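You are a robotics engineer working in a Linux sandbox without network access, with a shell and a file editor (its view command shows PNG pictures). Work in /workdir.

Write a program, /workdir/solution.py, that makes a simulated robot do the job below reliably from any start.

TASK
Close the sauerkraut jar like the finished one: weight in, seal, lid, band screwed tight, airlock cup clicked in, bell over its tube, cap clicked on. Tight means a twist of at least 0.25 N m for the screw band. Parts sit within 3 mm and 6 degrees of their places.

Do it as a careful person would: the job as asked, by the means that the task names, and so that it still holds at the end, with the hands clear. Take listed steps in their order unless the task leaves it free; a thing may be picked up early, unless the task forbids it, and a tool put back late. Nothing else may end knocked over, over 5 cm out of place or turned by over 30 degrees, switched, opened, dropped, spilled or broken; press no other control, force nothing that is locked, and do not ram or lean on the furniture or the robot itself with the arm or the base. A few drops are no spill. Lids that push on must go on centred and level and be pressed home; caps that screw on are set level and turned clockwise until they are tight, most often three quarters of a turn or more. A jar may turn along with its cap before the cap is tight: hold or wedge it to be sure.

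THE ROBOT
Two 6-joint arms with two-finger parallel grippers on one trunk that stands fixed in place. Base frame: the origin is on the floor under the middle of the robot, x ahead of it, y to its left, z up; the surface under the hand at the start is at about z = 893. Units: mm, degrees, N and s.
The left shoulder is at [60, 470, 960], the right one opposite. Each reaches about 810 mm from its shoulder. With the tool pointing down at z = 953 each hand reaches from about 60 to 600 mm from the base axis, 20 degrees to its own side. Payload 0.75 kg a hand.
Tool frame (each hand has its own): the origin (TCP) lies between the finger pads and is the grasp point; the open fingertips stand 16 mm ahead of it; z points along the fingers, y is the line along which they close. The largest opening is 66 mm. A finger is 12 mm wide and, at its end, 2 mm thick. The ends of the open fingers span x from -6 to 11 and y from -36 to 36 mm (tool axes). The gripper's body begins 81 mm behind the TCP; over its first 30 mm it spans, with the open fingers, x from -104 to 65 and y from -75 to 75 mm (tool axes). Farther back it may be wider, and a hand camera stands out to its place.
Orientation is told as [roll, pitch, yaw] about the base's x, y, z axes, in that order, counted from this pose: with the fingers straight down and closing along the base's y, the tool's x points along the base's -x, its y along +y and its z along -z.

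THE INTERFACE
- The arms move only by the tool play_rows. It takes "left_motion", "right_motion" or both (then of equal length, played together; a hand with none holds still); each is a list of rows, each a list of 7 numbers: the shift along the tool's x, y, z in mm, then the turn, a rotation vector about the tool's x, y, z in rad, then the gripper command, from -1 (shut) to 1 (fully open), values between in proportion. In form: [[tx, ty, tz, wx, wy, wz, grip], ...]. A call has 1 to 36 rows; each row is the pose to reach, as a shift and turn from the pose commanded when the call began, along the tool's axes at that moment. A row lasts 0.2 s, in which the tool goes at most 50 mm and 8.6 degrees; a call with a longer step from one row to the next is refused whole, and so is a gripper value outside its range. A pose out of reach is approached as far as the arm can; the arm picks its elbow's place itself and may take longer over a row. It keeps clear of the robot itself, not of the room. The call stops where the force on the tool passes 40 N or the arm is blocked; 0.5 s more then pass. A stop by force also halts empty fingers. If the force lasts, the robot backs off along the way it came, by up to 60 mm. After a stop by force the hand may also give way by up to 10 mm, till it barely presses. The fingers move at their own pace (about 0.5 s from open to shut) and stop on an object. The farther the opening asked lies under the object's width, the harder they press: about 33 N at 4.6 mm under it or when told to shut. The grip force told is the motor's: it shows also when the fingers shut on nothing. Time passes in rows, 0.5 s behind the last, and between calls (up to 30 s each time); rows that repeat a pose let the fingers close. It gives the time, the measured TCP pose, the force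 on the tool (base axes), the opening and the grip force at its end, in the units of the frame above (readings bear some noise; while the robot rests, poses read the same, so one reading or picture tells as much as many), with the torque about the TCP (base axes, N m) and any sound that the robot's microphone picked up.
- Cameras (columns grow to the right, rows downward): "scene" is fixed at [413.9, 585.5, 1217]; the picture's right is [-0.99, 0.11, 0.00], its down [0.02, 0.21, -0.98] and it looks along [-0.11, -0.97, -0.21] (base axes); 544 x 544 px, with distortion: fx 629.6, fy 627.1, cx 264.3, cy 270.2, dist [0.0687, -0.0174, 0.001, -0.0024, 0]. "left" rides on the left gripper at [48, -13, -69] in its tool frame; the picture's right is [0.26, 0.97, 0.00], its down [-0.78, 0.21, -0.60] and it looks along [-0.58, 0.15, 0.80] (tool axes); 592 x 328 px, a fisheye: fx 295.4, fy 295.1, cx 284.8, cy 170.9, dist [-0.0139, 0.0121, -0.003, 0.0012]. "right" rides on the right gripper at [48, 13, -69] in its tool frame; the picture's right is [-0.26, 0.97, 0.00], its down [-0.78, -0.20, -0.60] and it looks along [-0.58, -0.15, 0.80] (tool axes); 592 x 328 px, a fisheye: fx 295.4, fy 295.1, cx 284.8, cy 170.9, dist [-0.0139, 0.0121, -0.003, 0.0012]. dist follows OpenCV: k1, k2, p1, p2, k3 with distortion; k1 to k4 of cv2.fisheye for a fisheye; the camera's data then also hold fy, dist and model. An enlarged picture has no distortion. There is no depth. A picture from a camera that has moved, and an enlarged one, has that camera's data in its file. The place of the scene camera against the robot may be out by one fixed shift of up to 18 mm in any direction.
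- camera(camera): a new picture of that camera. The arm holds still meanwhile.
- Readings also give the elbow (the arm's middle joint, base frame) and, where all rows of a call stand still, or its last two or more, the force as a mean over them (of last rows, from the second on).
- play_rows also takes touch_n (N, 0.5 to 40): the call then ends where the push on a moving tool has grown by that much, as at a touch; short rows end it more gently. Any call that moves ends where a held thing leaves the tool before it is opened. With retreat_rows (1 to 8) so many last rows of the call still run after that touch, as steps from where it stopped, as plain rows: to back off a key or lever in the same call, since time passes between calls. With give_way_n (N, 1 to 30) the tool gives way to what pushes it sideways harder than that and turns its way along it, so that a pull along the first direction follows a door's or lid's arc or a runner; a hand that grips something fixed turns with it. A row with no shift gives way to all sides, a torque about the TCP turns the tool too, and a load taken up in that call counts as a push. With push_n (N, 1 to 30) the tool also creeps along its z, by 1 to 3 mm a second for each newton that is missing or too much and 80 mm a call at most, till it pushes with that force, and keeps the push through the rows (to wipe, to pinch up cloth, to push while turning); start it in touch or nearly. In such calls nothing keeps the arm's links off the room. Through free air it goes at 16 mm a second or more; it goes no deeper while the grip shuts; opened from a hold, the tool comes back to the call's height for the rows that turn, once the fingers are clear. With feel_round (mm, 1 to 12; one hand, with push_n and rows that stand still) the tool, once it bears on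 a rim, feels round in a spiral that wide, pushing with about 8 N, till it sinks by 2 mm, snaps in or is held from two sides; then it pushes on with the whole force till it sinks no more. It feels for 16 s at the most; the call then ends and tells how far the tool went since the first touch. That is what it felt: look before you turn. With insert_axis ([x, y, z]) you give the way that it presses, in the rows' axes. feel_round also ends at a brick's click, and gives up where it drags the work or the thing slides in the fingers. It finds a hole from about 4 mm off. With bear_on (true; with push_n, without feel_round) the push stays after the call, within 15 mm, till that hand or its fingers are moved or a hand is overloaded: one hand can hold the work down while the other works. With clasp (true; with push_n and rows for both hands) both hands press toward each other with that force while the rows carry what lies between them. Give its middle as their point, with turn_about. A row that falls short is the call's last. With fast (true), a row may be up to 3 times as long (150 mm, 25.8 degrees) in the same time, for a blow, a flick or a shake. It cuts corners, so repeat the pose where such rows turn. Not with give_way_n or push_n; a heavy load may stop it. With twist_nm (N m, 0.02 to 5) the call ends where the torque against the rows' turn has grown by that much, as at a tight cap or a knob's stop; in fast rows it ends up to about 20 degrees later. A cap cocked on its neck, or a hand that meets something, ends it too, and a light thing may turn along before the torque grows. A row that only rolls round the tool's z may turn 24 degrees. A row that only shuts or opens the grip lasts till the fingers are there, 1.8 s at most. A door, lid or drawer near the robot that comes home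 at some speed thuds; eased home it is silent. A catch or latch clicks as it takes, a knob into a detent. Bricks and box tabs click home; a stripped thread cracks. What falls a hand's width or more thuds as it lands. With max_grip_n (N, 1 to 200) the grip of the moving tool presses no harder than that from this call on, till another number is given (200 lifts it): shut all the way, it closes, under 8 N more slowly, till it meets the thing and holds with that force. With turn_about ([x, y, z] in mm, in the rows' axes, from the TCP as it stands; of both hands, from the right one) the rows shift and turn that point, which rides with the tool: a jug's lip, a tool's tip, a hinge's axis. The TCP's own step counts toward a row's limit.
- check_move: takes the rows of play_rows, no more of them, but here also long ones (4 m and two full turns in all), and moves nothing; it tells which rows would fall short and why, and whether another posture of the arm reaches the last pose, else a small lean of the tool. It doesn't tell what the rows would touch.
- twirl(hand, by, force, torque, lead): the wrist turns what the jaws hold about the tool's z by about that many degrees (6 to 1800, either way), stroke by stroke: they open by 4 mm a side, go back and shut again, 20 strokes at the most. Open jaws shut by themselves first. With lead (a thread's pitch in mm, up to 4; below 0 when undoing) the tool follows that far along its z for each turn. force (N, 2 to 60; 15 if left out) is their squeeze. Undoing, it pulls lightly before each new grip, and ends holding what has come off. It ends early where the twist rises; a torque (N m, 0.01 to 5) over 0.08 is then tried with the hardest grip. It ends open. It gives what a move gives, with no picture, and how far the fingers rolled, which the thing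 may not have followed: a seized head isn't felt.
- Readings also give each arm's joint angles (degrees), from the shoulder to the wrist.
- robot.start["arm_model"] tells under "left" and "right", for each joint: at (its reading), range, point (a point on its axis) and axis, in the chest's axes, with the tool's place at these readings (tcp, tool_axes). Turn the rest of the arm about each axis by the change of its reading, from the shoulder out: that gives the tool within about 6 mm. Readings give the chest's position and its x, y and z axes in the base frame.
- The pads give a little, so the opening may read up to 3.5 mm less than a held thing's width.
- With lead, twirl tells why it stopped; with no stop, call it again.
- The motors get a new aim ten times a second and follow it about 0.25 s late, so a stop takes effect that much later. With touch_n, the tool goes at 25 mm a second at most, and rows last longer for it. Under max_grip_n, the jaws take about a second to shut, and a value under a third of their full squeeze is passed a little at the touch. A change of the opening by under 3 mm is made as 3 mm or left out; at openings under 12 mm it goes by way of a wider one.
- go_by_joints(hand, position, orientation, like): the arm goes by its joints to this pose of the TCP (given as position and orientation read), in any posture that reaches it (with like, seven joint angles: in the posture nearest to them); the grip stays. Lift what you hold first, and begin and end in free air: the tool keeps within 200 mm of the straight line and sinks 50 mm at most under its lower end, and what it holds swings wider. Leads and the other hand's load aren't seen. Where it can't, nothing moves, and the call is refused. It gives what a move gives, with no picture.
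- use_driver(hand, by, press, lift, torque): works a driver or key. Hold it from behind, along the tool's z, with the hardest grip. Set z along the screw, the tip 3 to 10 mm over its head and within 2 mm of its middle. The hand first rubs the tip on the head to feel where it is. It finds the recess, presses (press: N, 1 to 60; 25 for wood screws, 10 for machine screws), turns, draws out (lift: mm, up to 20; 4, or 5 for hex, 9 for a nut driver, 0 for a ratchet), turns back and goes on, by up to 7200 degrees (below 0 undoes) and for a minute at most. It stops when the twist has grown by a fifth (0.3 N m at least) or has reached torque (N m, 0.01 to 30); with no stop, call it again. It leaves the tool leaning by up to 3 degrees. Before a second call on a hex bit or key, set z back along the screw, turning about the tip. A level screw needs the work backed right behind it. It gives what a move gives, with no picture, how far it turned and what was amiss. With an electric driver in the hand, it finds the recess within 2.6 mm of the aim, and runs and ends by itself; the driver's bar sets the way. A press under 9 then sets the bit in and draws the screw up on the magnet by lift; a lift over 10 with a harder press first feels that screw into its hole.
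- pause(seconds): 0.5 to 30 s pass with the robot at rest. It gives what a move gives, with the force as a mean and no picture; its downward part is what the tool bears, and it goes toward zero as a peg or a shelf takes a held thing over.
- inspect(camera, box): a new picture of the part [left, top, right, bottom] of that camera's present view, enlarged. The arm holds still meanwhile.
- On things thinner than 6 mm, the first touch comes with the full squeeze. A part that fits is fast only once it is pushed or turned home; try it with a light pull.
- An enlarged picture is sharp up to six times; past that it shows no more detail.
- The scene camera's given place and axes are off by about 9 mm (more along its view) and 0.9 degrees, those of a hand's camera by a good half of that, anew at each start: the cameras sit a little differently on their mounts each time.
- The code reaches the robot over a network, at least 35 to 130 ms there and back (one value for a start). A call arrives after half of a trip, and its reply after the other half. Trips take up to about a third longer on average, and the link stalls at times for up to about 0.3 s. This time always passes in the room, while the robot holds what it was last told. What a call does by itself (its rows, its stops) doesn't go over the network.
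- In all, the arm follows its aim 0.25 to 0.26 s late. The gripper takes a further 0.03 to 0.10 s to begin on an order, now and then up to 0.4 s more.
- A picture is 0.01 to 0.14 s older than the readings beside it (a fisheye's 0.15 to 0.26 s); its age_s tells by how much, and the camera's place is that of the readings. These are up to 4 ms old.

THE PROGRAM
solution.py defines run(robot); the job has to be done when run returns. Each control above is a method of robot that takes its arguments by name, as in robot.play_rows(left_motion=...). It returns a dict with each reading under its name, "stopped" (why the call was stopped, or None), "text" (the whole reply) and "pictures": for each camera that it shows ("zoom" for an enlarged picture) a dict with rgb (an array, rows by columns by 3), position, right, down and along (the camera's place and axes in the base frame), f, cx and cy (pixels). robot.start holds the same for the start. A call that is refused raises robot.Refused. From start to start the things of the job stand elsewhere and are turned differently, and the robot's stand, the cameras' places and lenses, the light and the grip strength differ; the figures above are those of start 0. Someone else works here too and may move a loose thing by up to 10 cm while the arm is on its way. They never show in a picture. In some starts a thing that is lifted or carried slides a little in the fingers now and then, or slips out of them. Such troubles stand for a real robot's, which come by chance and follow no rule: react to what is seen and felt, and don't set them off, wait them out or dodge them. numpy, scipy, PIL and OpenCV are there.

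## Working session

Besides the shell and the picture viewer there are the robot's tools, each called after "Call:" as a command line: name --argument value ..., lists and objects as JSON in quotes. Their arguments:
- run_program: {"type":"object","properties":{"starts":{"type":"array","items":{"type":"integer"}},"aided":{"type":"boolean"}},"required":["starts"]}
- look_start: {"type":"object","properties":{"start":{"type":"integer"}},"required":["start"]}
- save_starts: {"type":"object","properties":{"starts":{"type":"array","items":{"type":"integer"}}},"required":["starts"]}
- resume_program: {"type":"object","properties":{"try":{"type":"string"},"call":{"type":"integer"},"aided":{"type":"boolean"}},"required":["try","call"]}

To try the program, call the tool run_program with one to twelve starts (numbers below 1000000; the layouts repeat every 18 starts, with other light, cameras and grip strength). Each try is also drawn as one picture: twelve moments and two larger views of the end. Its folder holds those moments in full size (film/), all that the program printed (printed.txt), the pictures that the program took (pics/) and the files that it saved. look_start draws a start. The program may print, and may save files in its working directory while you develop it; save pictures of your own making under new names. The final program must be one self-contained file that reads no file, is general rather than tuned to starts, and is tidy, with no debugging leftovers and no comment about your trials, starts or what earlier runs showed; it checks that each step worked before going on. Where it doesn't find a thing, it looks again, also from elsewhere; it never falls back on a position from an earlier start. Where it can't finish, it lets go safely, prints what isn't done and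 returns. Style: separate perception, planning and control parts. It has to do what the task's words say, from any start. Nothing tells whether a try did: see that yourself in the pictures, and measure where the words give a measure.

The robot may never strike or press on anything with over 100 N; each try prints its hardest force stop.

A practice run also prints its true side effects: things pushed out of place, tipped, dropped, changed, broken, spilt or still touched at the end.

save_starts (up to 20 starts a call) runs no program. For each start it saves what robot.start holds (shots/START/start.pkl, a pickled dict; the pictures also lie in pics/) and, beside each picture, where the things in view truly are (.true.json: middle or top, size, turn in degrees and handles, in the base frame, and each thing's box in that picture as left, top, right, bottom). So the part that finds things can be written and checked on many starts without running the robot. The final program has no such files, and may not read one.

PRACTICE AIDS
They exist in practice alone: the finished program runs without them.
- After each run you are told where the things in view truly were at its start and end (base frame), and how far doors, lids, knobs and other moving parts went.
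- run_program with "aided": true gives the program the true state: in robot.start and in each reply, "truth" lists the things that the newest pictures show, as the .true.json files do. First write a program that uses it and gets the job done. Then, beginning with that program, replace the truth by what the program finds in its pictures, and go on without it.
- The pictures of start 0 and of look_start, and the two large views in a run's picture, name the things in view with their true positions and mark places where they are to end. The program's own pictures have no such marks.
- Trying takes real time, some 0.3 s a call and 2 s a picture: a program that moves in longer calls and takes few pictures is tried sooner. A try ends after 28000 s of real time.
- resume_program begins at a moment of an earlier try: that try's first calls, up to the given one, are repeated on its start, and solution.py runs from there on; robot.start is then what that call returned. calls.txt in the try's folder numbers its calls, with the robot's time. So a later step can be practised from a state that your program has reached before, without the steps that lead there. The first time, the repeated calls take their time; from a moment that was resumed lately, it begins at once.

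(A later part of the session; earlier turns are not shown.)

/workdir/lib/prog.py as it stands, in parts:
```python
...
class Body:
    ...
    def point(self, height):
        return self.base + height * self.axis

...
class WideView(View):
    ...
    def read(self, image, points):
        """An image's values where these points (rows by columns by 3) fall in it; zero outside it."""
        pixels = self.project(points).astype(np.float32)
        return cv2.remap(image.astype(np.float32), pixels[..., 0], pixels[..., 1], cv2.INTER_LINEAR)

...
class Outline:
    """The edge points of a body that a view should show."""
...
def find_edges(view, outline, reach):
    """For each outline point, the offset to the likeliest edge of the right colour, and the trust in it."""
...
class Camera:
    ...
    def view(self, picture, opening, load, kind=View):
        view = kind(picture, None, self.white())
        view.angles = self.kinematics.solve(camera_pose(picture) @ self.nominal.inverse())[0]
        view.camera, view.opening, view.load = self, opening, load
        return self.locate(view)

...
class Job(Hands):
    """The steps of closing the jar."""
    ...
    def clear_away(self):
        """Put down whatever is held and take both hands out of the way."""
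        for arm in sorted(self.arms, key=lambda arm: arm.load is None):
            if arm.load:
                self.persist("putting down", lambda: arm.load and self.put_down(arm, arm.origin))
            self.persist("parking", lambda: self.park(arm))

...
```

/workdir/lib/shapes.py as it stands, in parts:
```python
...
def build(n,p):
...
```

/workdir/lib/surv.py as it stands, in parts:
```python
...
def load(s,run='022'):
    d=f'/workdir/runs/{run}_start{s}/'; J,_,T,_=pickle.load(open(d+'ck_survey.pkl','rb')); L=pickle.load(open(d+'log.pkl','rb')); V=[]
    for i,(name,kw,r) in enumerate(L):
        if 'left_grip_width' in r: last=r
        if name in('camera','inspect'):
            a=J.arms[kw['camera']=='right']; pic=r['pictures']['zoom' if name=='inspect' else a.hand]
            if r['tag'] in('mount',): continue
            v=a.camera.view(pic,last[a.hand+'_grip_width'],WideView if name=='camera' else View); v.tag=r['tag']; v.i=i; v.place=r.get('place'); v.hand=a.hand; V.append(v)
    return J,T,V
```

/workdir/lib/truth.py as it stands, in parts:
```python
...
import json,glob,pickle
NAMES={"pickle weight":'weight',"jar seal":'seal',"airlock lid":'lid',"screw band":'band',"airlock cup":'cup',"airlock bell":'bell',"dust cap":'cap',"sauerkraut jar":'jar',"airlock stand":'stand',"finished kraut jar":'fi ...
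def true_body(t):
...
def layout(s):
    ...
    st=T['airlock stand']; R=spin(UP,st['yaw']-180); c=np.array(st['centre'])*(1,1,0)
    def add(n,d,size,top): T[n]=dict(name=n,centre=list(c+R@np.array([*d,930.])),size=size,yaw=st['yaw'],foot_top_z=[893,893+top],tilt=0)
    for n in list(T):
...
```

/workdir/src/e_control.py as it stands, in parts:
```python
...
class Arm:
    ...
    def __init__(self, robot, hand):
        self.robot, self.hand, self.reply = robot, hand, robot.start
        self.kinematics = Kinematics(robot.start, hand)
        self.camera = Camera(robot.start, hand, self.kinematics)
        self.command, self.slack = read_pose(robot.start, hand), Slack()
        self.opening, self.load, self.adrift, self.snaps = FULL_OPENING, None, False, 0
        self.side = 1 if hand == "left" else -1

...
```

```bash
cd /workdir; cat src/f_task.py
```

```text
# ================================================================ the job

class Trouble(Exception):
    """A step did not go as planned."""


def trace(*words):
    pass


def show(view, fit, others, label):
    pass


def milestone(job, label):
    pass


class Hands:
    """The two arms at work on the scene: finding, taking and moving things."""
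    TABLE = 893.0

    def __init__(self, robot):
        self.arms = [Arm(robot, hand) for hand in ("left", "right")]
        self.scene = Scene([arm.camera for arm in self.arms], self.TABLE)
        self.space, self.bodies = Space(self.scene), self.scene.bodies
        self.last_seen = {}

    # ------------------------------------------------------------ getting about

    def check_move(self, arm, stopped):
        """Deal with a move that ended early."""
        if stopped and arm.load:
            arm.grip(arm.opening)
            if arm.width < 0.5 * arm.grasp.hold.width:
                self.lose(arm.held, arm.load.carried(arm.pose))
                arm.load = None
                arm.grip(FULL_OPENING, max_grip_n=200)
                raise Trouble("the %s slipped out of the fingers" % arm.held)
        if stopped:
            raise Trouble("the %s arm was %s" % (arm.hand, stopped))

    def travel(self, arm, goal):
        route = plan_route(self.space, arm.kinematics, arm.angles, arm.kinematics.solve(goal)[0], arm.width, arm.load)
        if route is None:
            raise Trouble("there is no free way for the %s arm" % arm.hand)
        self.check_move(arm, arm.follow(route))

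    def slide(self, arm, *goals, speed):
        self.check_move(arm, arm.slide(*goals, speed=speed))

    def park(self, arm):
        home = Pose(arm.kinematics.shoulder + (170, -70 * arm.side, 200), tool_axes(-20 * arm.side, 0))
        if arm.pose.gap(home)[0] > 30:
            self.travel(arm, home)

    def take_over(self, arm):
        """Clear the other arm out of this one's way."""
        for other in self.arms:
            if other is not arm:
                self.park(other)

    # ------------------------------------------------------------ finding things

    def survey(self):
        """Find all things, get to know the arms' errors on them, and map the rest of the table."""
        views = [view for arm in self.arms for view in self.tour(arm, measuring=True)]
        views = [view.camera.locate(view) for view in views]
        for name in PATCHES:
            if name not in self.bodies and not self.examine(name, views) and name in (*SEATS, "jar"):
                self.search(name)
        self.space.set_map(map_table(views, Space.CELLS, Space.HEIGHTS, self.scene.table, list(self.bodies.values())))

    def tour(self, arm, measuring=False):
        """Wide views of the table from above."""
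        self.take_over(arm)
        views = []
        for pose in survey_poses(arm):
            self.travel(arm, pose)
            views.append(arm.look_round())
            if measuring:
                self.calibrate_mount(arm, views[-1])
                for name in PATCHES:
                    if name != "cup":
                        self.sight(arm, name, [view.camera.locate(view) for view in views])
        return views

    def calibrate_mount(self, arm, view):
        """Find where the camera sits from the fingertips, if they stand out against what is behind them."""
        behind = view.read(view.likeness("table"), view.tool.apply([[(3, y, 26) for y in range(-20, 21, 5)]]))
        if arm.camera.mount_support < 0.8 and behind.mean() > 0.5:
            shots = []
            for opening in (18.0, 42.0, FULL_OPENING):
                arm.grip(opening)
                tips = np.concatenate(both_fingers(box_points((-16, 16), (0, 14), (8, 16)), opening))
                shots.append((arm.look(arm.pose.apply(tips)), arm.width))
            mount, support = fit_mount(shots, arm.camera.nominal)
            trace("mount", arm.hand, mount.p - arm.camera.nominal.p, support)
            if support > max(0.45, arm.camera.mount_support):
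                arm.camera.fitted, arm.camera.mount_support = mount, support

    def sight(self, arm, name, views):
        """Measure a standing thing that the last of these wide views shows."""
        scene, leeway = self.scene, self.scene.leeway(arm.camera)
        guesses = [self.bodies[name]] if name in self.bodies else [
            Body(SHAPES[name], (*place[:2], scene.table)) for place in scene.candidates(views, name, Space.CELLS)[:2]]
        for guess in guesses:
            if scene.in_sight(views[-1], name, guess) and (name not in ("stand", "finished jar") or name not in self.bodies):
                view = arm.look_at(guess, leeway)
                fit = scene.measure(view, name, guess, leeway + 5)
                trace("sight", arm.hand, name, fit.base, fit.support, fit.score, fit.seen, scene.on_table(view, fit))
                if scene.on_table(view, fit):
                    scene.record(name, view, fit)
                    return

    def examine(self, name, views):
        """Look closely at the places where these wide views suggest a thing; True once it is found."""
        for place in self.scene.candidates(views, name, Space.CELLS)[:4]:
            for arm, pose in plan_overlooks(self.space, self.arms, place)[:2]:
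                self.take_over(arm)
                self.travel(arm, pose)
                view = arm.look_at(Body(self.scene.shapes[name], (*place[:2], self.scene.table)), 35)
                fit = self.scene.identify(view, name, place)
                trace("examine", arm.hand, name, place, fit.base, fit.axis, fit.support, fit.score, fit.seen)
                if self.scene.on_table(view, fit):
                    self.scene.record(name, view, fit)
                    return True
        return False

    def lose(self, name, body):
        self.scene.forget(name)
        self.last_seen[name] = body.middle()

    def search(self, name):
        """Make sure that a thing's place is known: look round where it was last, then over the whole table."""
        if name in self.bodies:
            return
        if name in self.last_seen:
            views = []
            for arm, pose in plan_overlooks(self.space, self.arms, np.r_[self.last_seen[name][:2], self.scene.table + 20])[:2]:
                self.take_over(arm)
                self.travel(arm, pose)
                views.append(arm.look_round())
            if self.examine(name, views):
                return
        if not self.examine(name, [view for arm in self.arms for view in self.tour(arm)]):
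            raise Trouble("the %s is nowhere to be seen" % name)

    def aim(self, arm, name, spread=3.0):
        """Where a thing lies as this arm sees it now."""
        known = self.bodies[name]
        guess = known.upper_part()
        for margin in (spread, 30):
            view = arm.look_at(guess, margin)
            fit = self.scene.measure(view, name, guess, margin)
            trace("aim", name, fit.pivot() - guess.pivot(), "tilt", angle_between(fit.axis, guess.axis),
                  "sup", fit.support, fit.score, fit.seen, np.sqrt(np.diag(fit.cov)[:3]))
            if fit.good(0.45 if margin < 30 else 0.55) and abs(fit.pivot()[2] - guess.pivot()[2]) < 8:
                self.scene.record(name, view, fit)
                if np.linalg.norm(self.bodies[name].pivot() - known.pivot()) > 15:
                    raise Trouble("the %s has been moved" % name)
                return self.scene.local(name, view, fit)
        if presence(view, guess, self.scene.hiders(view, name, guess)) < 0.5:
            self.lose(name, known)
            raise Trouble("the %s is not where it was" % name)
        return known

    def check_load(self, arm):
        """Measure how the part sits in the fingers; returns it as it stands in the room."""
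        view = arm.look_at(arm.load.carried(arm.pose), 6)
        guess, others = arm.load.carried(view.tool), [view.fingers]
        doubt = Doubt((3, 0.7, 3), (2, 6, 2), view.tool.R)
        fit = best_fit(view, guess, doubt, others, thorough=arm.held == "cup")
        if not fit.good():
            doubt = Doubt((8, 1, 8), (3, 15, 3), view.tool.R)
            turned = (guess.carried(Pose().turned(spin(view.tool.R[:, 1], by), view.tool.apply(PAD))) for by in (0, -15, 15))
            fit = max((best_fit(view, guess, doubt, others, acquire(view, start, others, 12)[1]) for start in turned),
                      key=lambda entry: entry.score)
        show(view, fit, others, "held " + arm.held)
        trace("load", arm.held, view.tool.R.T @ (fit.middle() - guess.middle()), "turned", angle_between(fit.axis, guess.axis),
              "sup", fit.support, fit.score, fit.seen, np.sqrt(np.diag(fit.cov)[:3]), np.degrees(np.sqrt(np.diag(fit.cov)[3:])), "w", arm.width)
        if fit.good():
            arm.load = fit.carried(view.tool.inverse())
        self.check_move(arm, arm.width < 0.5 * arm.grasp.hold.width and "empty")
        return arm.load.carried(arm.pose)

    # ------------------------------------------------------------ taking and putting down

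    def pick(self, name, grasp):
        arm, hold = grasp.arm, grasp.hold
        self.take_over(arm)
        arm.grip(FULL_OPENING, max_grip_n=200)
        self.travel(arm, stand_off(grasp.pose(self.bodies[name])))
        body = self.aim(arm, name, 8)
        arm.opening = max(hold.opening, CLOSE_OPENING)
        self.slide(arm, stand_off(grasp.pose(body), CLOSE_OFF), speed=12)
        body = self.aim(arm, name)
        pose = grasp.pose(body)
        arm.grip(hold.opening)
        arm.settle(stand_off(pose, CLOSE_OFF), tolerance=1.0)
        self.slide(arm, pose, speed=5)
        miss = arm.settle(pose)
        arm.grip(0, max_grip_n=hold.squeeze)
        trace("grip", miss, arm.width, arm.reading("finger_force"))
        if miss > 4 or not hold.width - 5.5 < arm.width < hold.width + 3:
            self.let_go(arm, hold.opening)
            raise Trouble("the fingers did not get hold of the %s" % name)
        arm.load, arm.held, arm.grasp, arm.origin = body.carried(arm.pose.inverse()), name, grasp, arm.pose
        self.scene.forget(name)
        self.slide(arm, arm.pose.shifted(20 * UP), speed=8)
        self.check_load(arm)

    def let_go(self, arm, opening):
        """Open the fingers a little, draw back, and open them fully."""
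        pose, arm.load = arm.pose, None
        arm.grip(min(opening, FULL_OPENING), max_grip_n=200)
        self.slide(arm, stand_off(pose), speed=8)
        arm.grip(FULL_OPENING)

    def put_down(self, arm, pose):
        """Lay the load on the table, with the tool near this pose."""
        def laid():
            held = arm.load.carried(pose)
            level_pose = pose.turned(shortest_turn(held.axis, held.axis * (1, 1, 0) if held.lies() else UP), held.middle())
            return level_pose.shifted((self.scene.table + 0.5 - arm.load.carried(level_pose).hull(24)[:, 2].min()) * UP)

        self.travel(arm, laid().shifted(20 * UP))
        self.check_load(arm)
        self.slide(arm, laid(), speed=5)
        arm.settle(laid(), arm.load.middle(), tolerance=1.0)
        self.bodies[arm.held] = arm.load.carried(laid())
        self.let_go(arm, arm.grasp.hold.opening)


class Job(Hands):
    """The steps of closing the jar."""
    TRIES = 7
    TIGHT, PITCH = 0.35, 3.5
    RELEASE = 8.0

    def steps(self):
        return [("survey of the table", self.survey), ("weight in", lambda: self.put_on("weight")),
                ("seal on", lambda: self.put_on("seal")), ("lid on", lambda: self.put_on("lid")),
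                ("band on", lambda: self.put_on("band")), ("band screwed tight", self.screw_band),
                ("cup in", lambda: self.put_on("cup")), ("cup clicked in", lambda: self.press_home("cup", 48)),
                ("bell over the tube", lambda: self.put_on("bell")), ("cap on", lambda: self.put_on("cap")),
                ("cap clicked on", lambda: self.press_home("cap", 12))]

    def run(self, first=0):
        """Do the steps in turn; returns the names of those that are not done."""
        steps = self.steps()
        for k, (title, step) in list(enumerate(steps))[first:]:
            if not self.persist(title, step):
                return [title for title, _ in steps[k:]]
            milestone(self, k + 1)
        return []

    def persist(self, title, step):
        for _ in range(self.TRIES):
            try:
                step()
                return True
            except Trouble as trouble:
                print("%s: %s" % (title, trouble))
                trace("TROUBLE", title, trouble)
        return False

    def clear_away(self):
        """Put down whatever is held and take both hands out of the way."""
        for arm in sorted(self.arms, key=lambda arm: arm.load is None):
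            if arm.load:
                self.persist("putting down", lambda: arm.load and self.put_down(arm, arm.origin))
            self.persist("parking", lambda: self.park(arm))

    # ------------------------------------------------------------ setting parts on

    def put_on(self, name):
        self.search("jar")
        arm = next((arm for arm in self.arms if arm.load), None) or self.fetch(name)
        jar = self.set_on(arm, name)
        self.check_seat(arm, name, jar)
        self.scene.add_to_jar(name, RESTS[name])

    def fetch(self, name):
        """Get a part into a hand that can set it on the jar; an awkwardly placed one is shifted first."""
        self.search(name)
        grasps = plan_grasps(self.space, self.arms, name, True)
        if not grasps or grasps[0][0] > 32:
            for cost, grasp, pose in plan_stagings(self.space, self.arms, name)[:1]:
                trace("staging", name, cost, grasps[:1] and grasps[0][0], grasp.arm.hand, angle_between(pose.R[:, 2], -UP), pose.p)
                if not grasps or cost + 6 < grasps[0][0]:
                    self.pick(name, grasp)
                    self.put_down(grasp.arm, pose)
                    self.aim(grasp.arm, name, 8)
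                    grasps = plan_grasps(self.space, self.arms, name, True)
        if not grasps:
            raise Trouble("there is no way to take the %s" % name)
        cost, grasp = grasps[0]
        trace("grasp", name, cost, grasp.arm.hand, angle_between(grasp.relative.R[:, 2], -UP))
        self.pick(name, grasp)
        return grasp.arm

    def set_on(self, arm, name):
        """Lower the held part onto the jar and let it go there; returns the jar as the arm saw it last."""
        settings = plan_settings(self.space, arm.kinematics, arm.load, arm.pose.R, arm.width)
        if not settings:
            self.put_down(arm, arm.origin)
            raise Trouble("the %s can't be brought to the jar in this grip" % name)
        axes, jar = settings[0][1], self.bodies["jar"]
        self.take_over(arm)
        self.travel(arm, load_pose(arm.load, axes, jar.point(jar.height + 28)))
        for spread, gap in ((8, 12), (3, 4)):
            self.check_load(arm)
            jar = self.aim(arm, "jar", spread)
            self.slide(arm, load_pose(arm.load, axes, jar.point(jar.height + gap)), speed=6)
        self.check_load(arm)
        arm.settle(load_pose(arm.load, axes, jar.point(jar.height + 4)), arm.load.base, tolerance=0.5)
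        height = release_height(jar, arm.load, axes, arm.width + self.RELEASE, RESTS[name])
        goal = load_pose(arm.load, axes, jar.point(height))
        self.slide(arm, goal, speed=3)
        arm.settle(goal, arm.load.base, tolerance=0.8 if name == "bell" else 1.5, tries=3)
        offset = self.check_load(arm).base - jar.point(height)
        trace("lowered", name, height, offset)
        if offset[2] > 3.5:
            self.slide(arm, load_pose(arm.load, axes, jar.point(jar.height + 28)), speed=6)
            raise Trouble("the %s caught on the rim" % name)
        self.let_go(arm, arm.width + self.RELEASE)
        return jar

    def check_seat(self, arm, name, jar):
        """See that a part lies in its place on the jar."""
        guess = Body(SHAPES[name], jar.point(RESTS[name]))
        view = arm.look_at(guess, 8)
        fit = self.scene.measure(view, name, guess, 3)
        if not fit.good():
            fit = self.scene.measure(view, name, guess, 15)
        offset = fit.base - guess.base
        trace("seat", name, offset, angle_between(fit.axis, UP), fit.support, fit.score, fit.seen)

    # ------------------------------------------------------------ screwing

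    def screw_band(self):
        """One hand holds the jar by its neck while the other turns the band."""
        self.search("jar")
        plans = plan_screwing(self.space, self.arms)
        if not plans:
            raise Trouble("there is no place to screw the band on")
        cost, turner, holder, there, (axes, axes_there, height) = plans[0]
        trace("screwing", cost, turner.hand, there.base - self.bodies["jar"].base, angle_between(axes[:, 2], -UP), height)
        self.take_over(holder)
        self.travel(holder, stand_off(holding_pose(self.bodies["jar"], axes)))
        jar = self.aim(holder, "jar", 8)
        try:
            self.take_neck(holder, holding_pose(jar, axes))
            if height:
                self.carry_jar(holder, jar, holding_pose(there, axes_there), height)
            tool = holder.pose
            with self.space.supposing(holder=cylinder(tool.p, 110, 90, 300, -tool.R[:, 2])):
                self.travel(turner, turning_pose(turner.kinematics, self.bodies["jar"], RESTS["band"] + 35))
            self.turn_band(turner)
        finally:
            self.let_go(holder, FULL_OPENING)
        self.scene.add_to_jar("band", SEATS["band"])

    def take_neck(self, arm, pose):
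        self.slide(arm, pose, speed=8)
        arm.settle(pose, PAD, tolerance=1.0)
        arm.grip(0, max_grip_n=NECK_HOLD.squeeze)
        trace("neck", arm.width, arm.reading("finger_force"))
        if abs(arm.width - NECK_HOLD.width + 1) > 3.5:
            raise Trouble("the fingers did not get hold of the jar")

    def carry_jar(self, arm, jar, goal, height):
        """Carry the held jar low over the table, let it stand by itself, and take it again."""
        start = arm.pose
        carried = jar.carried(start.inverse())
        self.lose("jar", jar)
        first, last = carry_poses(start, goal, height)
        self.slide(arm, first, speed=6)
        arm.settle(first, PAD, tolerance=2.0)
        self.slide(arm, last, speed=12)
        self.slide(arm, goal, speed=4)
        arm.settle(goal, PAD, tolerance=1.0)
        self.bodies["jar"] = Body(jar.shapes, (*carried.carried(arm.pose).base[:2], self.scene.table))
        arm.grip(FULL_OPENING)
        self.take_neck(arm, holding_pose(self.bodies["jar"], goal.R))

    def turn_band(self, arm):
        """From above the band: take it and turn it, stroke by stroke, till it is tight."""
        jar = self.aim(arm, "jar", 10)
        self.slide(arm, turning_pose(arm.kinematics, jar, RESTS["band"] + 22), speed=8)
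        jar = self.aim(arm, "jar")
        pose, axis = turning_pose(arm.kinematics, jar, RESTS["band"]), np.array([0, 0, 16.0])
        arm.settle(pose.shifted(20 * UP), axis, tolerance=0.5)
        try:
            self.slide(arm, pose, speed=5)
            if arm.settle(pose, axis) > 4:
                raise Trouble("the fingers did not get down round the band")
            self.tighten(arm)
        finally:
            arm.grip(FULL_OPENING, max_grip_n=200)
            arm.slide(arm.pose.shifted(35 * UP), speed=8)
            self.park(arm)

    def tighten(self, arm):
        """Turn till the twist holds against a second, slow try."""
        turned, stroke, resisted = 0.0, 0.0, False
        arm.grip(0, max_grip_n=30)
        while turned < 1100:
            if stroke > 2 * ROLL_LIMIT - 24:
                arm.grip(FULL_OPENING, max_grip_n=200)
                arm.roll(-stroke, 20)
                arm.grip(0, max_grip_n=30)
                stroke = 0.0
            if abs(arm.width - STANDING_HOLDS["band"].width + 1.5) > 3:
                raise Trouble("the fingers did not get hold of the band")
            before = arm.angles[5]
            stopped = arm.roll(*((24, 2) if resisted else (min(2 * ROLL_LIMIT - stroke, 160), 6)), self.PITCH, twist_nm=self.TIGHT)
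            gained = (before - arm.angles[5]) * arm.side
            turned, stroke = turned + gained, stroke + gained
            trace("turned", turned, gained, stopped, arm.width, arm.reading("wrist_torque"), arm.pose.p)
            if stopped and resisted and gained < 10:
                return
            resisted = bool(stopped)
        raise Trouble("the band does not get tight")

    # ------------------------------------------------------------ pressing

    def press_home(self, name, height):
        """Press on a part's middle, this far above its foot, harder and harder till it snaps home."""
        self.search("jar")
        plans = plan_pressing(self.space, self.arms)
        if not plans:
            raise Trouble("there is no way to press on the %s" % name)
        (_, arm, axes), jar = plans[0], self.bodies["jar"]
        tip, snaps = lowest_tip(axes), arm.snaps
        self.take_over(arm)
        self.travel(arm, pressing_pose(axes, jar.point(jar.height + 22)))
        jar = self.aim(arm, "jar", 8)
        over = pressing_pose(axes, jar.point(jar.height + 4))
        self.slide(arm, over, speed=8)
        jar = self.aim(arm, "jar")
        over, touch = (pressing_pose(axes, jar.point(z)) for z in (jar.height + 4, RESTS[name] + height))
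        arm.grip(0, max_grip_n=200)
        arm.settle(over, tip, tolerance=0.5)
        self.slide(arm, touch, speed=3)
        arm.settle(touch, tip, tolerance=1.0, tries=2)
        rest, stopped = arm.command, None
        for force in range(4, 45, 4):
            stopped = arm.bear(rest, -force * UP, tip)
            drift = arm.pose.apply(tip) - touch.apply(tip)
            trace("press", name, force, drift, arm.reading("contact_force"), stopped, arm.snaps - snaps)
            if stopped or arm.snaps > snaps or np.hypot(*drift[:2]) > 8:
                break
        if not stopped:
            arm.bear(rest, 0 * UP, tip)
        self.slide(arm, over.shifted(18 * UP), speed=6)
        arm.grip(FULL_OPENING)
        if arm.snaps == snaps:
            raise Trouble("the %s did not click" % name)
        self.scene.add_to_jar(name, SEATS[name])


def run(robot):
    job = Job(robot)
    undone = job.run()
    job.clear_away()
    print("Not done: " + ", ".join(undone) if undone else "The jar is closed.")
```

```bash
cd /workdir; cat > lib/exp.py <<'EOF'
import prog
from truth import *
from rec import Rec
import os,traceback,time
def overlay(view,b,others=(),label=''):
    im=view.rgb[...,::-1].copy(); o=Outline(view,b,others)
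    if len(o.points):
        off,tr=find_edges(view,o,3)
        for p,bd,f,t in zip(o.pixels,o.border,off,tr):
            c=((0,255,0) if bd else (255,255,0)) if abs(f)<1.5 and t>0.2 else (255,0,255)
            cv2.circle(im,(int(p[0]*16),int(p[1]*16)),24,c,-1,cv2.LINE_AA,4)
    cv2.putText(im,label,(4,30),0,1,(0,0,0),5);cv2.putText(im,label,(4,30),0,1,(255,255,255),2); return im
def hook(R):
    prog.trace=R.p; os.makedirs('ov',exist_ok=True)
    def show(view,b,others,label):
        n=len(R.log)-1+R.base
        cv2.imwrite('ov/%03d_%s.jpg'%(n,label.replace(' ','_')),overlay(view,b,others,'%d %s %.2f'%(n,label,b.support)),[1,80])
    prog.show=show
    def milestone(J,k):
        checkpoint(R,J,k); truths(R,J)
    prog.milestone=milestone
def truths(R,J):
    R.p('TIME',J.arms[0].reply['time_s'],J.arms[1].reply['time_s'],'wall',time.time()-R.t0,'cpu',time.process_time(),'table',J.scene.table)
    if 'sauerkraut jar' not in R.truth: return
    for m,t in R.truth.items():
        n=NAMES.get(m)
        if n in J.bodies and (R.first or n=='jar'):
            b=J.bodies[n]; R.p('  ERR',n,(b.point(t['size'][2]/2)-t['centre']),b.axis,'tilt',t['tilt'])
    R.first=False
    tr(R,*J.scene.fitted)
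def checkpoint(R,J,tag):
    for a in J.arms: a.robot=None
    pickle.dump((J,len(R.log)-1+R.base,R.truth),open(f'ck_{tag}.pkl','wb'))
    for a in J.arms: a.robot=R
    R.p('CHECKPOINT',tag,len(R.log)-1+R.base)
def restore(robot,path):
    R=Rec(robot); J,R.base,R.truth=pickle.load(open('/workdir/runs/'+path,'rb')); hook(R); R.first=False
    for a in J.arms: a.robot=R
    return R,J
def tr(R,*names):
    inv={v:k for k,v in NAMES.items()}; j=R.truth['sauerkraut jar']
    for n in names:
        t=R.truth.get(inv[n])
        if t: R.p('  TRUE',n,np.array(t['centre'][:2])-(j['centre'][:2] if n!='jar' else 0.),'z',np.array(t['foot_top_z'])-893,'tilt',t['tilt'],'yaw',t['yaw'])
def odd(r): return [l for l in r['text'].split('\n') if not l.startswith(('left','right','chest','time_s'))]
def main(robot,ck=None,first=0,last=99):
    if ck: R,J=restore(robot,ck)
    else: R=Rec(robot); hook(R); J=Job(R)
    prog.print=lambda *a:(R.p('PRINT',*a),print(*a))
    try:
        undone=J.run(first,last); J.clear_away(); R.p('UNDONE',undone); print('undone',undone); truths(R,J)
    except Exception:
        R.p(traceback.format_exc()); print(traceback.format_exc()[-600:])
    R.save()
EOF
cat > lib/rec.py <<'EOF'
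import pickle,time,numpy as np,cv2
class Rec:
    """dev wrapper: logs calls"""
    def __init__(s,robot):
        s.r=robot; s.start=robot.start; s.Refused=robot.Refused; s.log=[('start',{},robot.start)]; s.truth={}; s.base=0; s.f=open('out.txt','w'); s.note(robot.start); s.t0=time.time(); s.first=True
    def note(s,r):
        for t in r.get('truth',[]) or []: s.truth[t['name']]=t
    def __getattr__(s,name):
        if name.startswith('__'): raise AttributeError(name)
        def f(**kw):
            t=time.time(); r=getattr(s.r,name)(**kw); r['wall']=(t,time.time()); s.note(r)
            q=dict(r)
            if q.get('pictures'): q['pictures']={k:{**p,'rgb':None,'jpg':cv2.imencode('.jpg',np.asarray(p['rgb'],np.uint8),[1,97,cv2.IMWRITE_JPEG_SAMPLING_FACTOR,cv2.IMWRITE_JPEG_SAMPLING_FACTOR_444])[1]} for k,p in q['pictures'].items()}
            s.log.append((name,kw,q))
            o=[l for l in r['text'].split('\n') if l.startswith(('heard',))]
            if o or r['stopped']: s.p('EVENT',name,o,r['stopped'])
            return r
        return f
    def p(s,*a):
        print(f'[{len(s.log)-1+s.base}]',*[np.round(x,2) if isinstance(x,(np.ndarray,float,np.floating)) else x for x in a],file=s.f,flush=True)
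    def save(s): pickle.dump(s.log,open('log.pkl','wb'))
np.set_printoptions(suppress=True,linewidth=170)
EOF
python3 - <<'EOF'
import re
p='/workdir/src/f_task.py'; s=open(p).read()
s=s.replace("def run(self, first=0):","def run(self, first=0, last=99):").replace("list(enumerate(steps))[first:]:","list(enumerate(steps))[first:last]:")
open(p,'w').write(s)
p='/workdir/src/e_control.py'; s=open(p).read()
s=s.replace("""        self.side = 1 if""","""        self.held, self.grasp, self.origin = None, None, None
        self.side = 1 if""")
open(p,'w').write(s)
EOF
cat > dev.sh <<'EOF'
#!/bin/bash
# dev.sh [ckpath first last] | dev.sh - first last
cd /workdir; python3 build.py
if [ -z "$1" ] || [ "$1" = "-" ]; then ck=None; else ck="'$1'"; fi
cat > solution.py <<EOT
import sys
sys.path.insert(0,'/workdir/lib')
from exp import main
def run(robot): main(robot,$ck,${2:-0},${3:-99})
EOT
EOF
chmod +x dev.sh; ./dev.sh - 0 4; cat solution.py; df -h /workdir | tail -1; du -sh runs; cat mont.py
```

```text
import sys
sys.path.insert(0,'/workdir/lib')
from exp import main
def run(robot): main(robot,None,0,4)
/dev/vda        252G  4.4G   77G   6% /
2.2G	runs
import sys,cv2,numpy as np
def mont(ims,out,cols=4,w=None):
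    ims=[cv2.imread(f) if isinstance(f,str) else f for f in ims]
    if w: ims=[cv2.resize(i,(w,int(i.shape[0]*w/i.shape[1])),interpolation=cv2.INTER_AREA if w<i.shape[1] else cv2.INTER_CUBIC) for i in ims]
    H=max(i.shape[0] for i in ims); W=max(i.shape[1] for i in ims)
    n=len(ims); rows=(n+cols-1)//cols
    M=np.zeros((rows*H,min(cols,n)*W,3),np.uint8)
    for k,i in enumerate(ims):
        M[k//cols*H:k//cols*H+i.shape[0],k%cols*W:k%cols*W+i.shape[1]]=i
    cv2.imwrite(out,M)
if __name__=='__main__':
    import os
    fs=sys.argv[4:]
    ims=[]
    for f in fs:
        i=cv2.imread(f); cv2.putText(i,os.path.basename(f)[:-4],(4,16),0,0.55,(255,0,255),2); ims.append(i)
    mont(ims,sys.argv[1],int(sys.argv[2]),int(sys.argv[3]) or None)
```

Call:
run_program --starts '[1]' --aided true

```text
start 1: the program ran to its end; ended at 295 s after 202 calls; force stops 0; side effects: none; picture: runs/023_start1/film.png
truly, at the start (base frame, mm): sauerkraut jar middle [412.0, -3.0, 955.0], turned 83.0 degrees; pickle weight middle [330.0, 132.0, 906.0], turned -16.0 degrees; jar seal middle [308.0, 40.0, 898.0], turned 1.0 degrees; airlock lid middle [342.0, -183.0, 904.0], turned -178.0 degrees; airlock bell middle [506.0, -183.0, 908.0], turned -15.0 degrees; screw band middle [438.0, 106.0, 902.0], turned 167.0 degrees; airlock cup middle [544.0, 17.0, 910.0], turned -14.0 degrees; dust cap middle [401.0, -82.0, 899.0], turned -171.0 degrees; waffle iron lid middle [470.0, -348.0, 982.0], turned to -0.0 degrees (shut 0.0, open 100.0); airlock stand middle [532.0, 110.0, 903.0], turned -180.0 degrees; waffle iron dial middle [528.0, -262.0, 929.0], turned to 0.0 degrees (shut 0.0, open 90.0); waffle iron middle [470.0, -365.0, 929.0], turned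 -180.0 degrees; finished kraut jar middle [620.0, -30.0, 992.0], turned -135.0 degrees; batter jug middle [634.0, -159.0, 943.0], turned 110.0 degrees
truly, at the end (base frame, mm): sauerkraut jar middle [412.0, -3.0, 955.0], turned 83.0 degrees; pickle weight middle [413.0, -4.0, 996.0], turned 13.0 degrees; jar seal middle [412.0, -3.0, 1021.0], turned -3.0 degrees; airlock lid middle [412.0, -3.0, 1032.0], turned -126.0 degrees; airlock bell middle [506.0, -183.0, 908.0], turned -15.0 degrees; screw band middle [438.0, 106.0, 902.0], turned 167.0 degrees; airlock cup middle [544.0, 17.0, 910.0], turned -14.0 degrees; dust cap middle [401.0, -82.0, 899.0], turned -171.0 degrees; waffle iron lid middle [470.0, -348.0, 982.0], turned to -0.0 degrees (shut 0.0, open 100.0); waffle iron middle [470.0, -365.0, 929.0], turned -180.0 degrees; waffle iron dial middle [528.0, -262.0, 929.0], turned to 0.0 degrees (shut 0.0, open 90.0)
truly, parts that move: waffle iron lid turns from 0 (shut) to 100 (open) degrees: -0 at the start, -0 to -0 on the way, -0 at the end; waffle iron dial turns from 0 (shut) to 90 (open) degrees: 0 at the start, 0 to 0 on the way, 0 at the end; top baking drawer slides from 0 (shut) to 392 (open) mm: 0 at the start, 0 to 0 on the way, 0 at the end; vacuum pump knob slides from 0 (shut) to 26 (open) mm: -0 at the start, -0 to -0 on the way, -0 at the end; vacuum canister lid turns from 0 (shut) to 102 (open) degrees: -0 at the start, -0 to -0 on the way, -0 at the end; coffee mill crank turns from 0 (shut) to 360 (open) degrees: -0 at the start, -0 to -0 on the way, -0 at the end; vacuum release button slides from 0 (shut) to 3 (open) mm: -0 at the start, -0 to -0 on the way, -0 at the end; second baking drawer slides from 0 (shut) to 392 (open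) mm: 0 at the start, 0 to 0 on the way, 0 at the end
seal on: the jar is not where it was
undone []
```

```bash
cd /workdir; cat runs/023_start1/out.txt | cut -c1-200
```

```text
[9] mount left [ 2.98 -1.17 -5.24] 0.96
[10] sight left seal [319.87  60.59 876.21] 0.99 0.97 144 True
[11] sight left bell [ 519.06 -187.02  885.1 ] 1.0 0.96 42 True
[12] sight left stand [536.2  106.26 897.65] 0.93 0.94 97 True
[13] sight left jar [415.71 -12.84 893.86] 0.77 0.76 169 True
[16] sight left cap [ 404.66 -100.89  901.3 ] 0.68 0.65 80 True
[17] sight left band [ 636.17 -102.39  923.59] 0.17 0.16 238 False
[18] sight left finished jar [618.91 -48.22 896.6 ] 0.52 0.49 147 False
[21] sight left band [443.02  89.26 892.2 ] 0.88 0.9 221 True
[26] sight left weight [345.55 127.42 889.17] 0.63 0.73 84 True
[29] sight left weight [335.11 122.37 892.53] 0.95 0.89 128 True
[30] sight left seal [304.36  30.06 893.5 ] 0.99 0.97 222 True
[31] sight left cap [388.85 -90.64 896.74] 0.94 0.94 70 True
[32] sight left band [432.92  91.59 892.33] 0.87 0.9 277 True
[33] sight left jar [401.54 -14.89 893.81] 0.73 0.73 191 True
[36] sight left cap [387.38 -94.48 896.7 ] 0.77 0.83 122 True
[37] sight left bell [ 493.19 -204.19  889.03] 0.95 0.93 81 True
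[38] sight left lid [ 326.43 -195.47  893.93] 0.97 0.97 103 True
[39] sight left jar [401.76 -18.07 894.44] 0.83 0.74 225 True
[40] sight left finished jar [608.85 -52.19 894.36] 0.75 0.64 107 True
[49] mount right [-6.95 -0.5   8.79] 0.84
[50] sight right weight [324.81 129.27 893.19] 0.92 0.86 86 True
[51] sight right seal [306.83  28.69 895.59] 0.99 0.98 165 True
[52] sight right cap [399.56 -87.42 889.94] 0.77 0.58 94 True
[53] sight right band [439.68  99.62 893.51] 0.85 0.86 197 True
[54] sight right lid [ 344.37 -189.31  898.27] 0.97 0.96 57 True
[55] sight right jar [415.17  -8.09 895.63] 0.82 0.85 201 True
[58] sight right band [440.89 102.07 893.15] 0.89 0.9 216 True
[61] sight right cap [404.73 -89.1  898.06] 0.8 0.87 113 True
[62] sight right bell [ 508.1  -186.67  893.73] 0.6 0.72 122 True
[65] sight right cap [404.27 -89.39 898.44] 0.88 0.92 82 True
[66] sight right bell [ 508.02 -184.44  892.12] 0.36 0.35 99 False
[69] sight right bell [ 508.97 -184.33  888.86] 0.46 0.52 93 False
[70] sight right lid [ 341.26 -187.55  895.65] 1.0 0.97 120 True
[73] sight right weight [334.17 128.18 893.4 ] 0.76 0.78 95 True
[74] sight right seal [311.81  35.22 895.24] 1.0 0.99 207 True
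[75] sight right cap [401.78 -87.68 899.06] 0.79 0.87 122 True
[76] sight right band [442.83 104.2  892.89] 0.86 0.86 151 True
[77] sight right lid [ 344.4  -187.01  896.5 ] 0.97 0.94 164 True
[78] sight right jar [413.58  -8.47 895.94] 0.77 0.8 194 True
[81] sight right weight [333.89 128.75 893.74] 0.95 0.95 107 True
[82] sight right band [441.67 102.69 894.57] 0.85 0.87 272 True
[83] sight right jar [414.39  -7.24 896.31] 0.73 0.81 246 True
[85] examine right cup [547.5   17.5  911.91] [539.87 -18.43 911.61] [0.24 0.97 0.  ] 0.66 0.51 80
[85] iron 0.28 [ 471.35 -233.3   894.92] 90.0
[85] CHECKPOINT 1 85
[85] TIME 48.3 95.2 wall 130.35 cpu 26.7 table 894.92
[85]   ERR jar [ 2.77 -3.78  2.38] [0. 0. 1.] tilt 0
[85]   ERR weight [ 3.86 -4.79  1.91] [0. 0. 1.] tilt 0
[85]   ERR seal [ 3.88 -3.85  1.9 ] [0. 0. 1.] tilt 0
[85]   ERR lid [ 2.59 -3.6   1.95] [0. 0. 1.] tilt 0
[85]   ERR bell [ 2.62 -3.59  2.4 ] [0. 0. 1.] tilt 0
[85]   ERR band [ 3.58 -4.    2.38] [0. 0. 1.] tilt 0
[85]   ERR cup [ 3.48 -3.98  1.92] [0.24 0.97 0.  ] tilt 90
[85]   ERR cap [ 2.45 -3.79  2.  ] [0. 0. 1.] tilt 0
[85]   ERR stand [ 2.69 -3.44  2.42] [0. 0. 1.] tilt 0
[85]   ERR finished jar [ 1.76 -5.47  1.43] [0. 0. 1.] tilt 0
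[85] grasp weight 8.7 left 30.0
[89] aim weight [ 1.02 -2.3  -0.01] tilt 0.23 sup 0.85 0.89 178 [0.06 0.16 0.15]
[91] aim weight [ 0.5   0.12 -0.64] tilt 0.58 sup 0.91 0.88 228 [0.04 0.11 0.09]
[100] grip 1.55 13.4 25.9
[102] load weight [-1.37  0.25  0.11] turned 0.21 sup 0.85 0.85 150 [0.05 0.11 0.1 ] [0.33 0.23] w 13.4
[104] load weight [0.   0.01 0.02] turned 0.13 sup 0.88 0.9 153 [0.08 0.08 0.1 ] [0.27 0.27] w 13.4
[105] aim jar [ 0.02 -0.94  0.41] tilt 0.24 sup 0.77 0.75 104 [0.08 0.08 0.15]
[107] load weight [ 0.   -0.02  0.01] turned 0.13 sup 0.88 0.9 152 [0.09 0.08 0.1 ] [0.28 0.27] w 13.4
[108] aim jar [-0.12 -0.53  0.03] tilt 0.22 sup 0.77 0.75 129 [0.07 0.07 0.11]
[110] load weight [ 0.02  0.   -0.03] turned 0.07 sup 0.88 0.9 153 [0.09 0.08 0.1 ] [0.27 0.27] w 13.4
[117] load weight [0.02 0.02 0.  ] turned 0.06 sup 0.7 0.77 152 [0.1  0.09 0.1 ] [0.28 0.27] w 13.4
[117] lowered weight 102.5 [ 1.18 -0.13  0.08]
[121] seat weight [ 2.05 -1.68 -1.78] 0.14 0.77 0.77 164
[121] CHECKPOINT 2 121
[121] TIME 161.4 114.8 wall 186.22 cpu 30.26 table 894.14
[121]   ERR jar [ 3.74 -4.91  1.75] [0. 0. 1.] tilt 0
[121]   TRUE weight [ 1. -1.] z [ 90. 116.] tilt 0 yaw 13.0
[121] grasp seal 6.75 right 24.0
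[125] aim seal [-0.28  0.33 -0.12] tilt 0.29 sup 1.0 0.99 228 [0.14 0.11 0.16]
[127] aim seal [ 0.03  0.05 -0.12] tilt 0.27 sup 1.0 0.99 222 [0.1  0.08 0.11]
[133] grip 0.42 8.7 16.9
[135] load seal [-0.19  0.21 -0.23] turned 1.03 sup 1.0 0.96 111 [0.2  0.09 0.16] [0.32 0.31] w 8.7
[137] load seal [-0.08  0.11  0.42] turned 0.73 sup 1.0 0.96 108 [0.21 0.11 0.18] [0.34 0.35] w 8.4
[138] aim jar [ -2.74   4.15 -14.99] tilt 1.45 sup 0.34 0.29 89 [0.16 0.14 0.39]
[139] aim jar [-19.41   1.95 -26.42] tilt 0.3 sup 0.14 0.16 56 [0.86 0.64 1.59]
[139] PRINT seal on: the jar is not where it was
[139] TROUBLE seal on the jar is not where it was
[146] examine left jar [412.5   2.5 949.1] [416.69  -7.39 896.69] [-0.01  0.    1.  ] 0.88 0.81 165
[149] load seal [-0.17  0.    0.53] turned 2.55 sup 1.0 0.97 110 [0.19 0.1  0.17] [0.34 0.35] w 8.4
[150] aim jar [-0.65  0.34  0.32] tilt 0.29 sup 0.82 0.73 150 [0.11 0.05 0.21]
[152] load seal [ 0.01  0.01 -0.  ] turned 0.07 sup 1.0 0.98 110 [0.19 0.1  0.18] [0.35 0.34] w 8.4
[153] aim jar [ 0.18 -0.01  0.14] tilt 0.35 sup 0.77 0.75 154 [0.06 0.04 0.14]
[155] load seal [-0. -0.  0.] turned 0.03 sup 1.0 0.97 110 [0.19 0.1  0.18] [0.34 0.34] w 8.4
[165] load seal [-0.03 -0.05 -0.64] turned 1.7 sup 1.0 0.97 109 [0.19 0.1  0.17] [0.34 0.36] w 8.4
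[165] lowered seal 119.0 [0.42 0.34 3.47]
[169] seat seal [-0.44  0.19  4.5 ] 1.62 1.0 0.98 242
[169] CHECKPOINT 3 169
[169] TIME 217.2 246.7 wall 287.26 cpu 38.52 table 894.2
[169]   ERR jar [ 3.81 -4.55  2.23] [0. 0. 1.] tilt 0
[169]   TRUE weight [ 1. -1.] z [ 90. 116.] tilt 0 yaw 13.0
[169]   TRUE seal [0. 0.] z [122. 134.] tilt 2 yaw -3.0
[169] grasp lid 9.3 right 30.0
[172] aim lid [ 0.31 -0.06 -0.22] tilt 0.11 sup 0.91 0.91 171 [0.14 0.04 0.14]
[174] aim lid [-0.16 -0.18 -0.54] tilt 0.16 sup 0.92 0.92 202 [0.09 0.03 0.09]
[180] grip 0.61 21.0 17.2
[182] load lid [-0.31  0.35 -0.08] turned 0.23 sup 0.92 0.93 122 [0.1  0.05 0.09] [0.28 0.31] w 21.0
[184] load lid [ 0.05  0.05 -0.04] turned 0.25 sup 0.95 0.93 124 [0.08 0.07 0.1 ] [0.33 0.31] w 21.0
[185] aim jar [0.14 0.29 4.8 ] tilt 0.91 sup 0.71 0.74 82 [0.14 0.09 0.3 ]
[187] load lid [ 0.    0.01 -0.  ] turned 0.0 sup 0.94 0.94 124 [0.08 0.07 0.1 ] [0.31 0.32] w 21.0
[188] aim jar [-1.05 -0.69  3.02] tilt 0.96 sup 0.74 0.77 90 [0.12 0.08 0.2 ]
[190] load lid [ 0.02 -0.   -0.02] turned 0.03 sup 0.96 0.96 124 [0.07 0.07 0.1 ] [0.3  0.32] w 21.0
[197] load lid [ 0.    0.02 -0.01] turned 0.05 sup 0.97 0.96 123 [0.07 0.07 0.1 ] [0.33 0.3 ] w 21.0
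[197] lowered lid 123.5 [ 0.94 -0.71 -0.24]
[201] seat lid [-0.13 -0.88  0.35] 1.53 0.9 0.93 173
[201] CHECKPOINT 4 201
[201] TIME 217.2 290.9 wall 335.44 cpu 41.93 table 894.12
[201]   ERR jar [ 4.84 -3.33  4.24] [0. 0. 1.] tilt 0
[201]   TRUE weight [ 1. -1.] z [ 90. 116.] tilt 0 yaw 13.0
[201]   TRUE seal [0. 0.] z [122. 134.] tilt 2 yaw -3.0
[201]   TRUE lid [0. 0.] z [127. 150.] tilt 2 yaw -126.0
[202] UNDONE []
[202] TIME 217.2 295.4 wall 338.22 cpu 42.01 table 894.12
[202]   ERR jar [ 4.84 -3.33  4.24] [0. 0. 1.] tilt 0
[202]   TRUE weight [ 1. -1.] z [ 90. 116.] tilt 0 yaw 13.0
[202]   TRUE seal [0. 0.] z [122. 134.] tilt 2 yaw -3.0
[202]   TRUE lid [0. 0.] z [127. 150.] tilt 2 yaw -126.0
```

View /workdir/runs/023_start1/film.png

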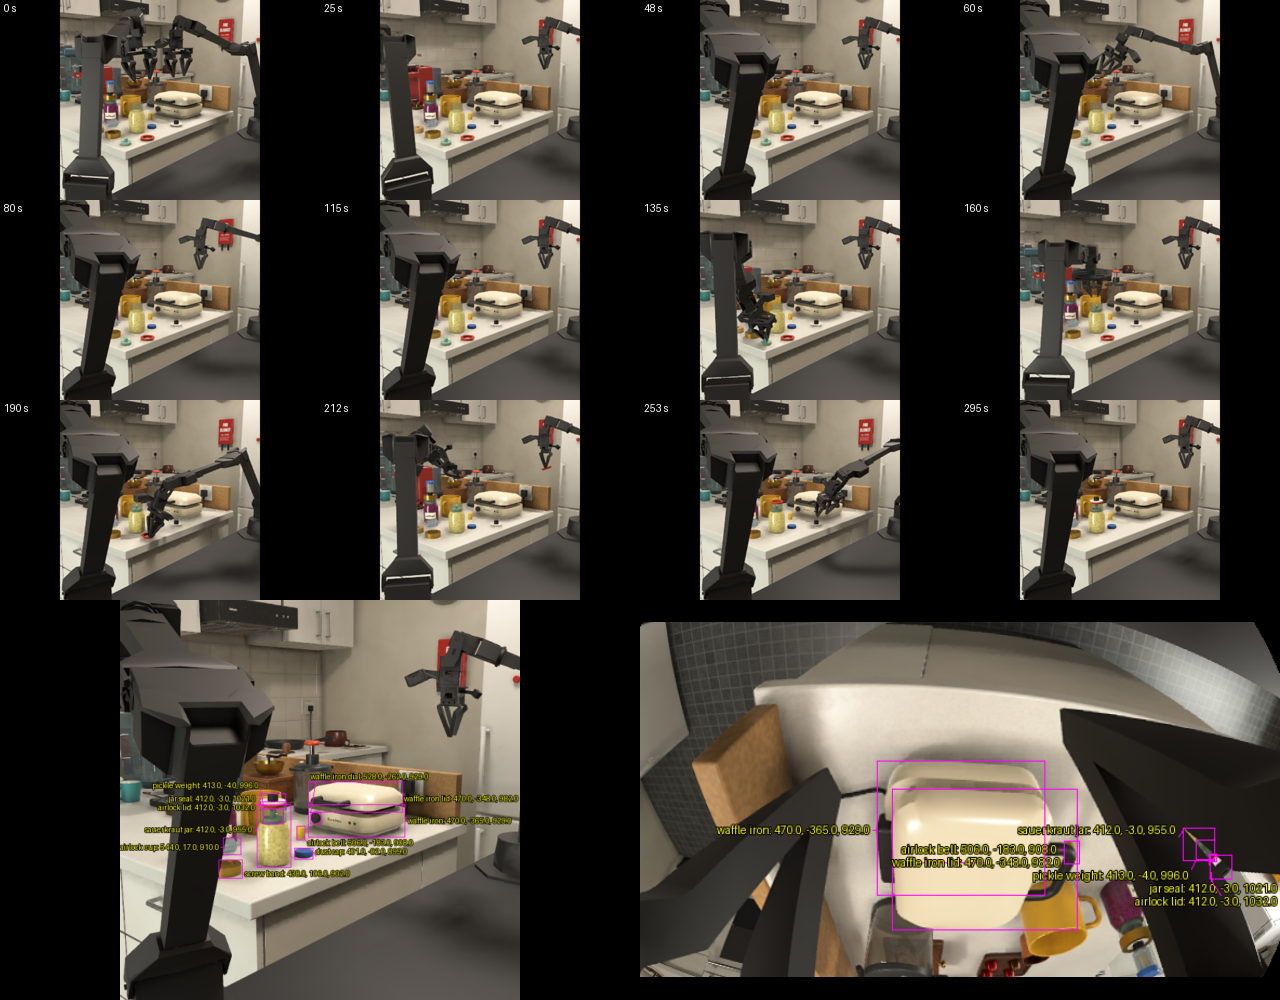

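```bash
cd /workdir; d=runs/023_start1/ov; python3 mont.py v/m.jpg 4 400 $d/135* $d/137* $d/138* $d/139* $d/150* $d/155* $d/165* $d/169* $d/185* $d/188* $d/197* $d/201*
```

```text
(no output)
```

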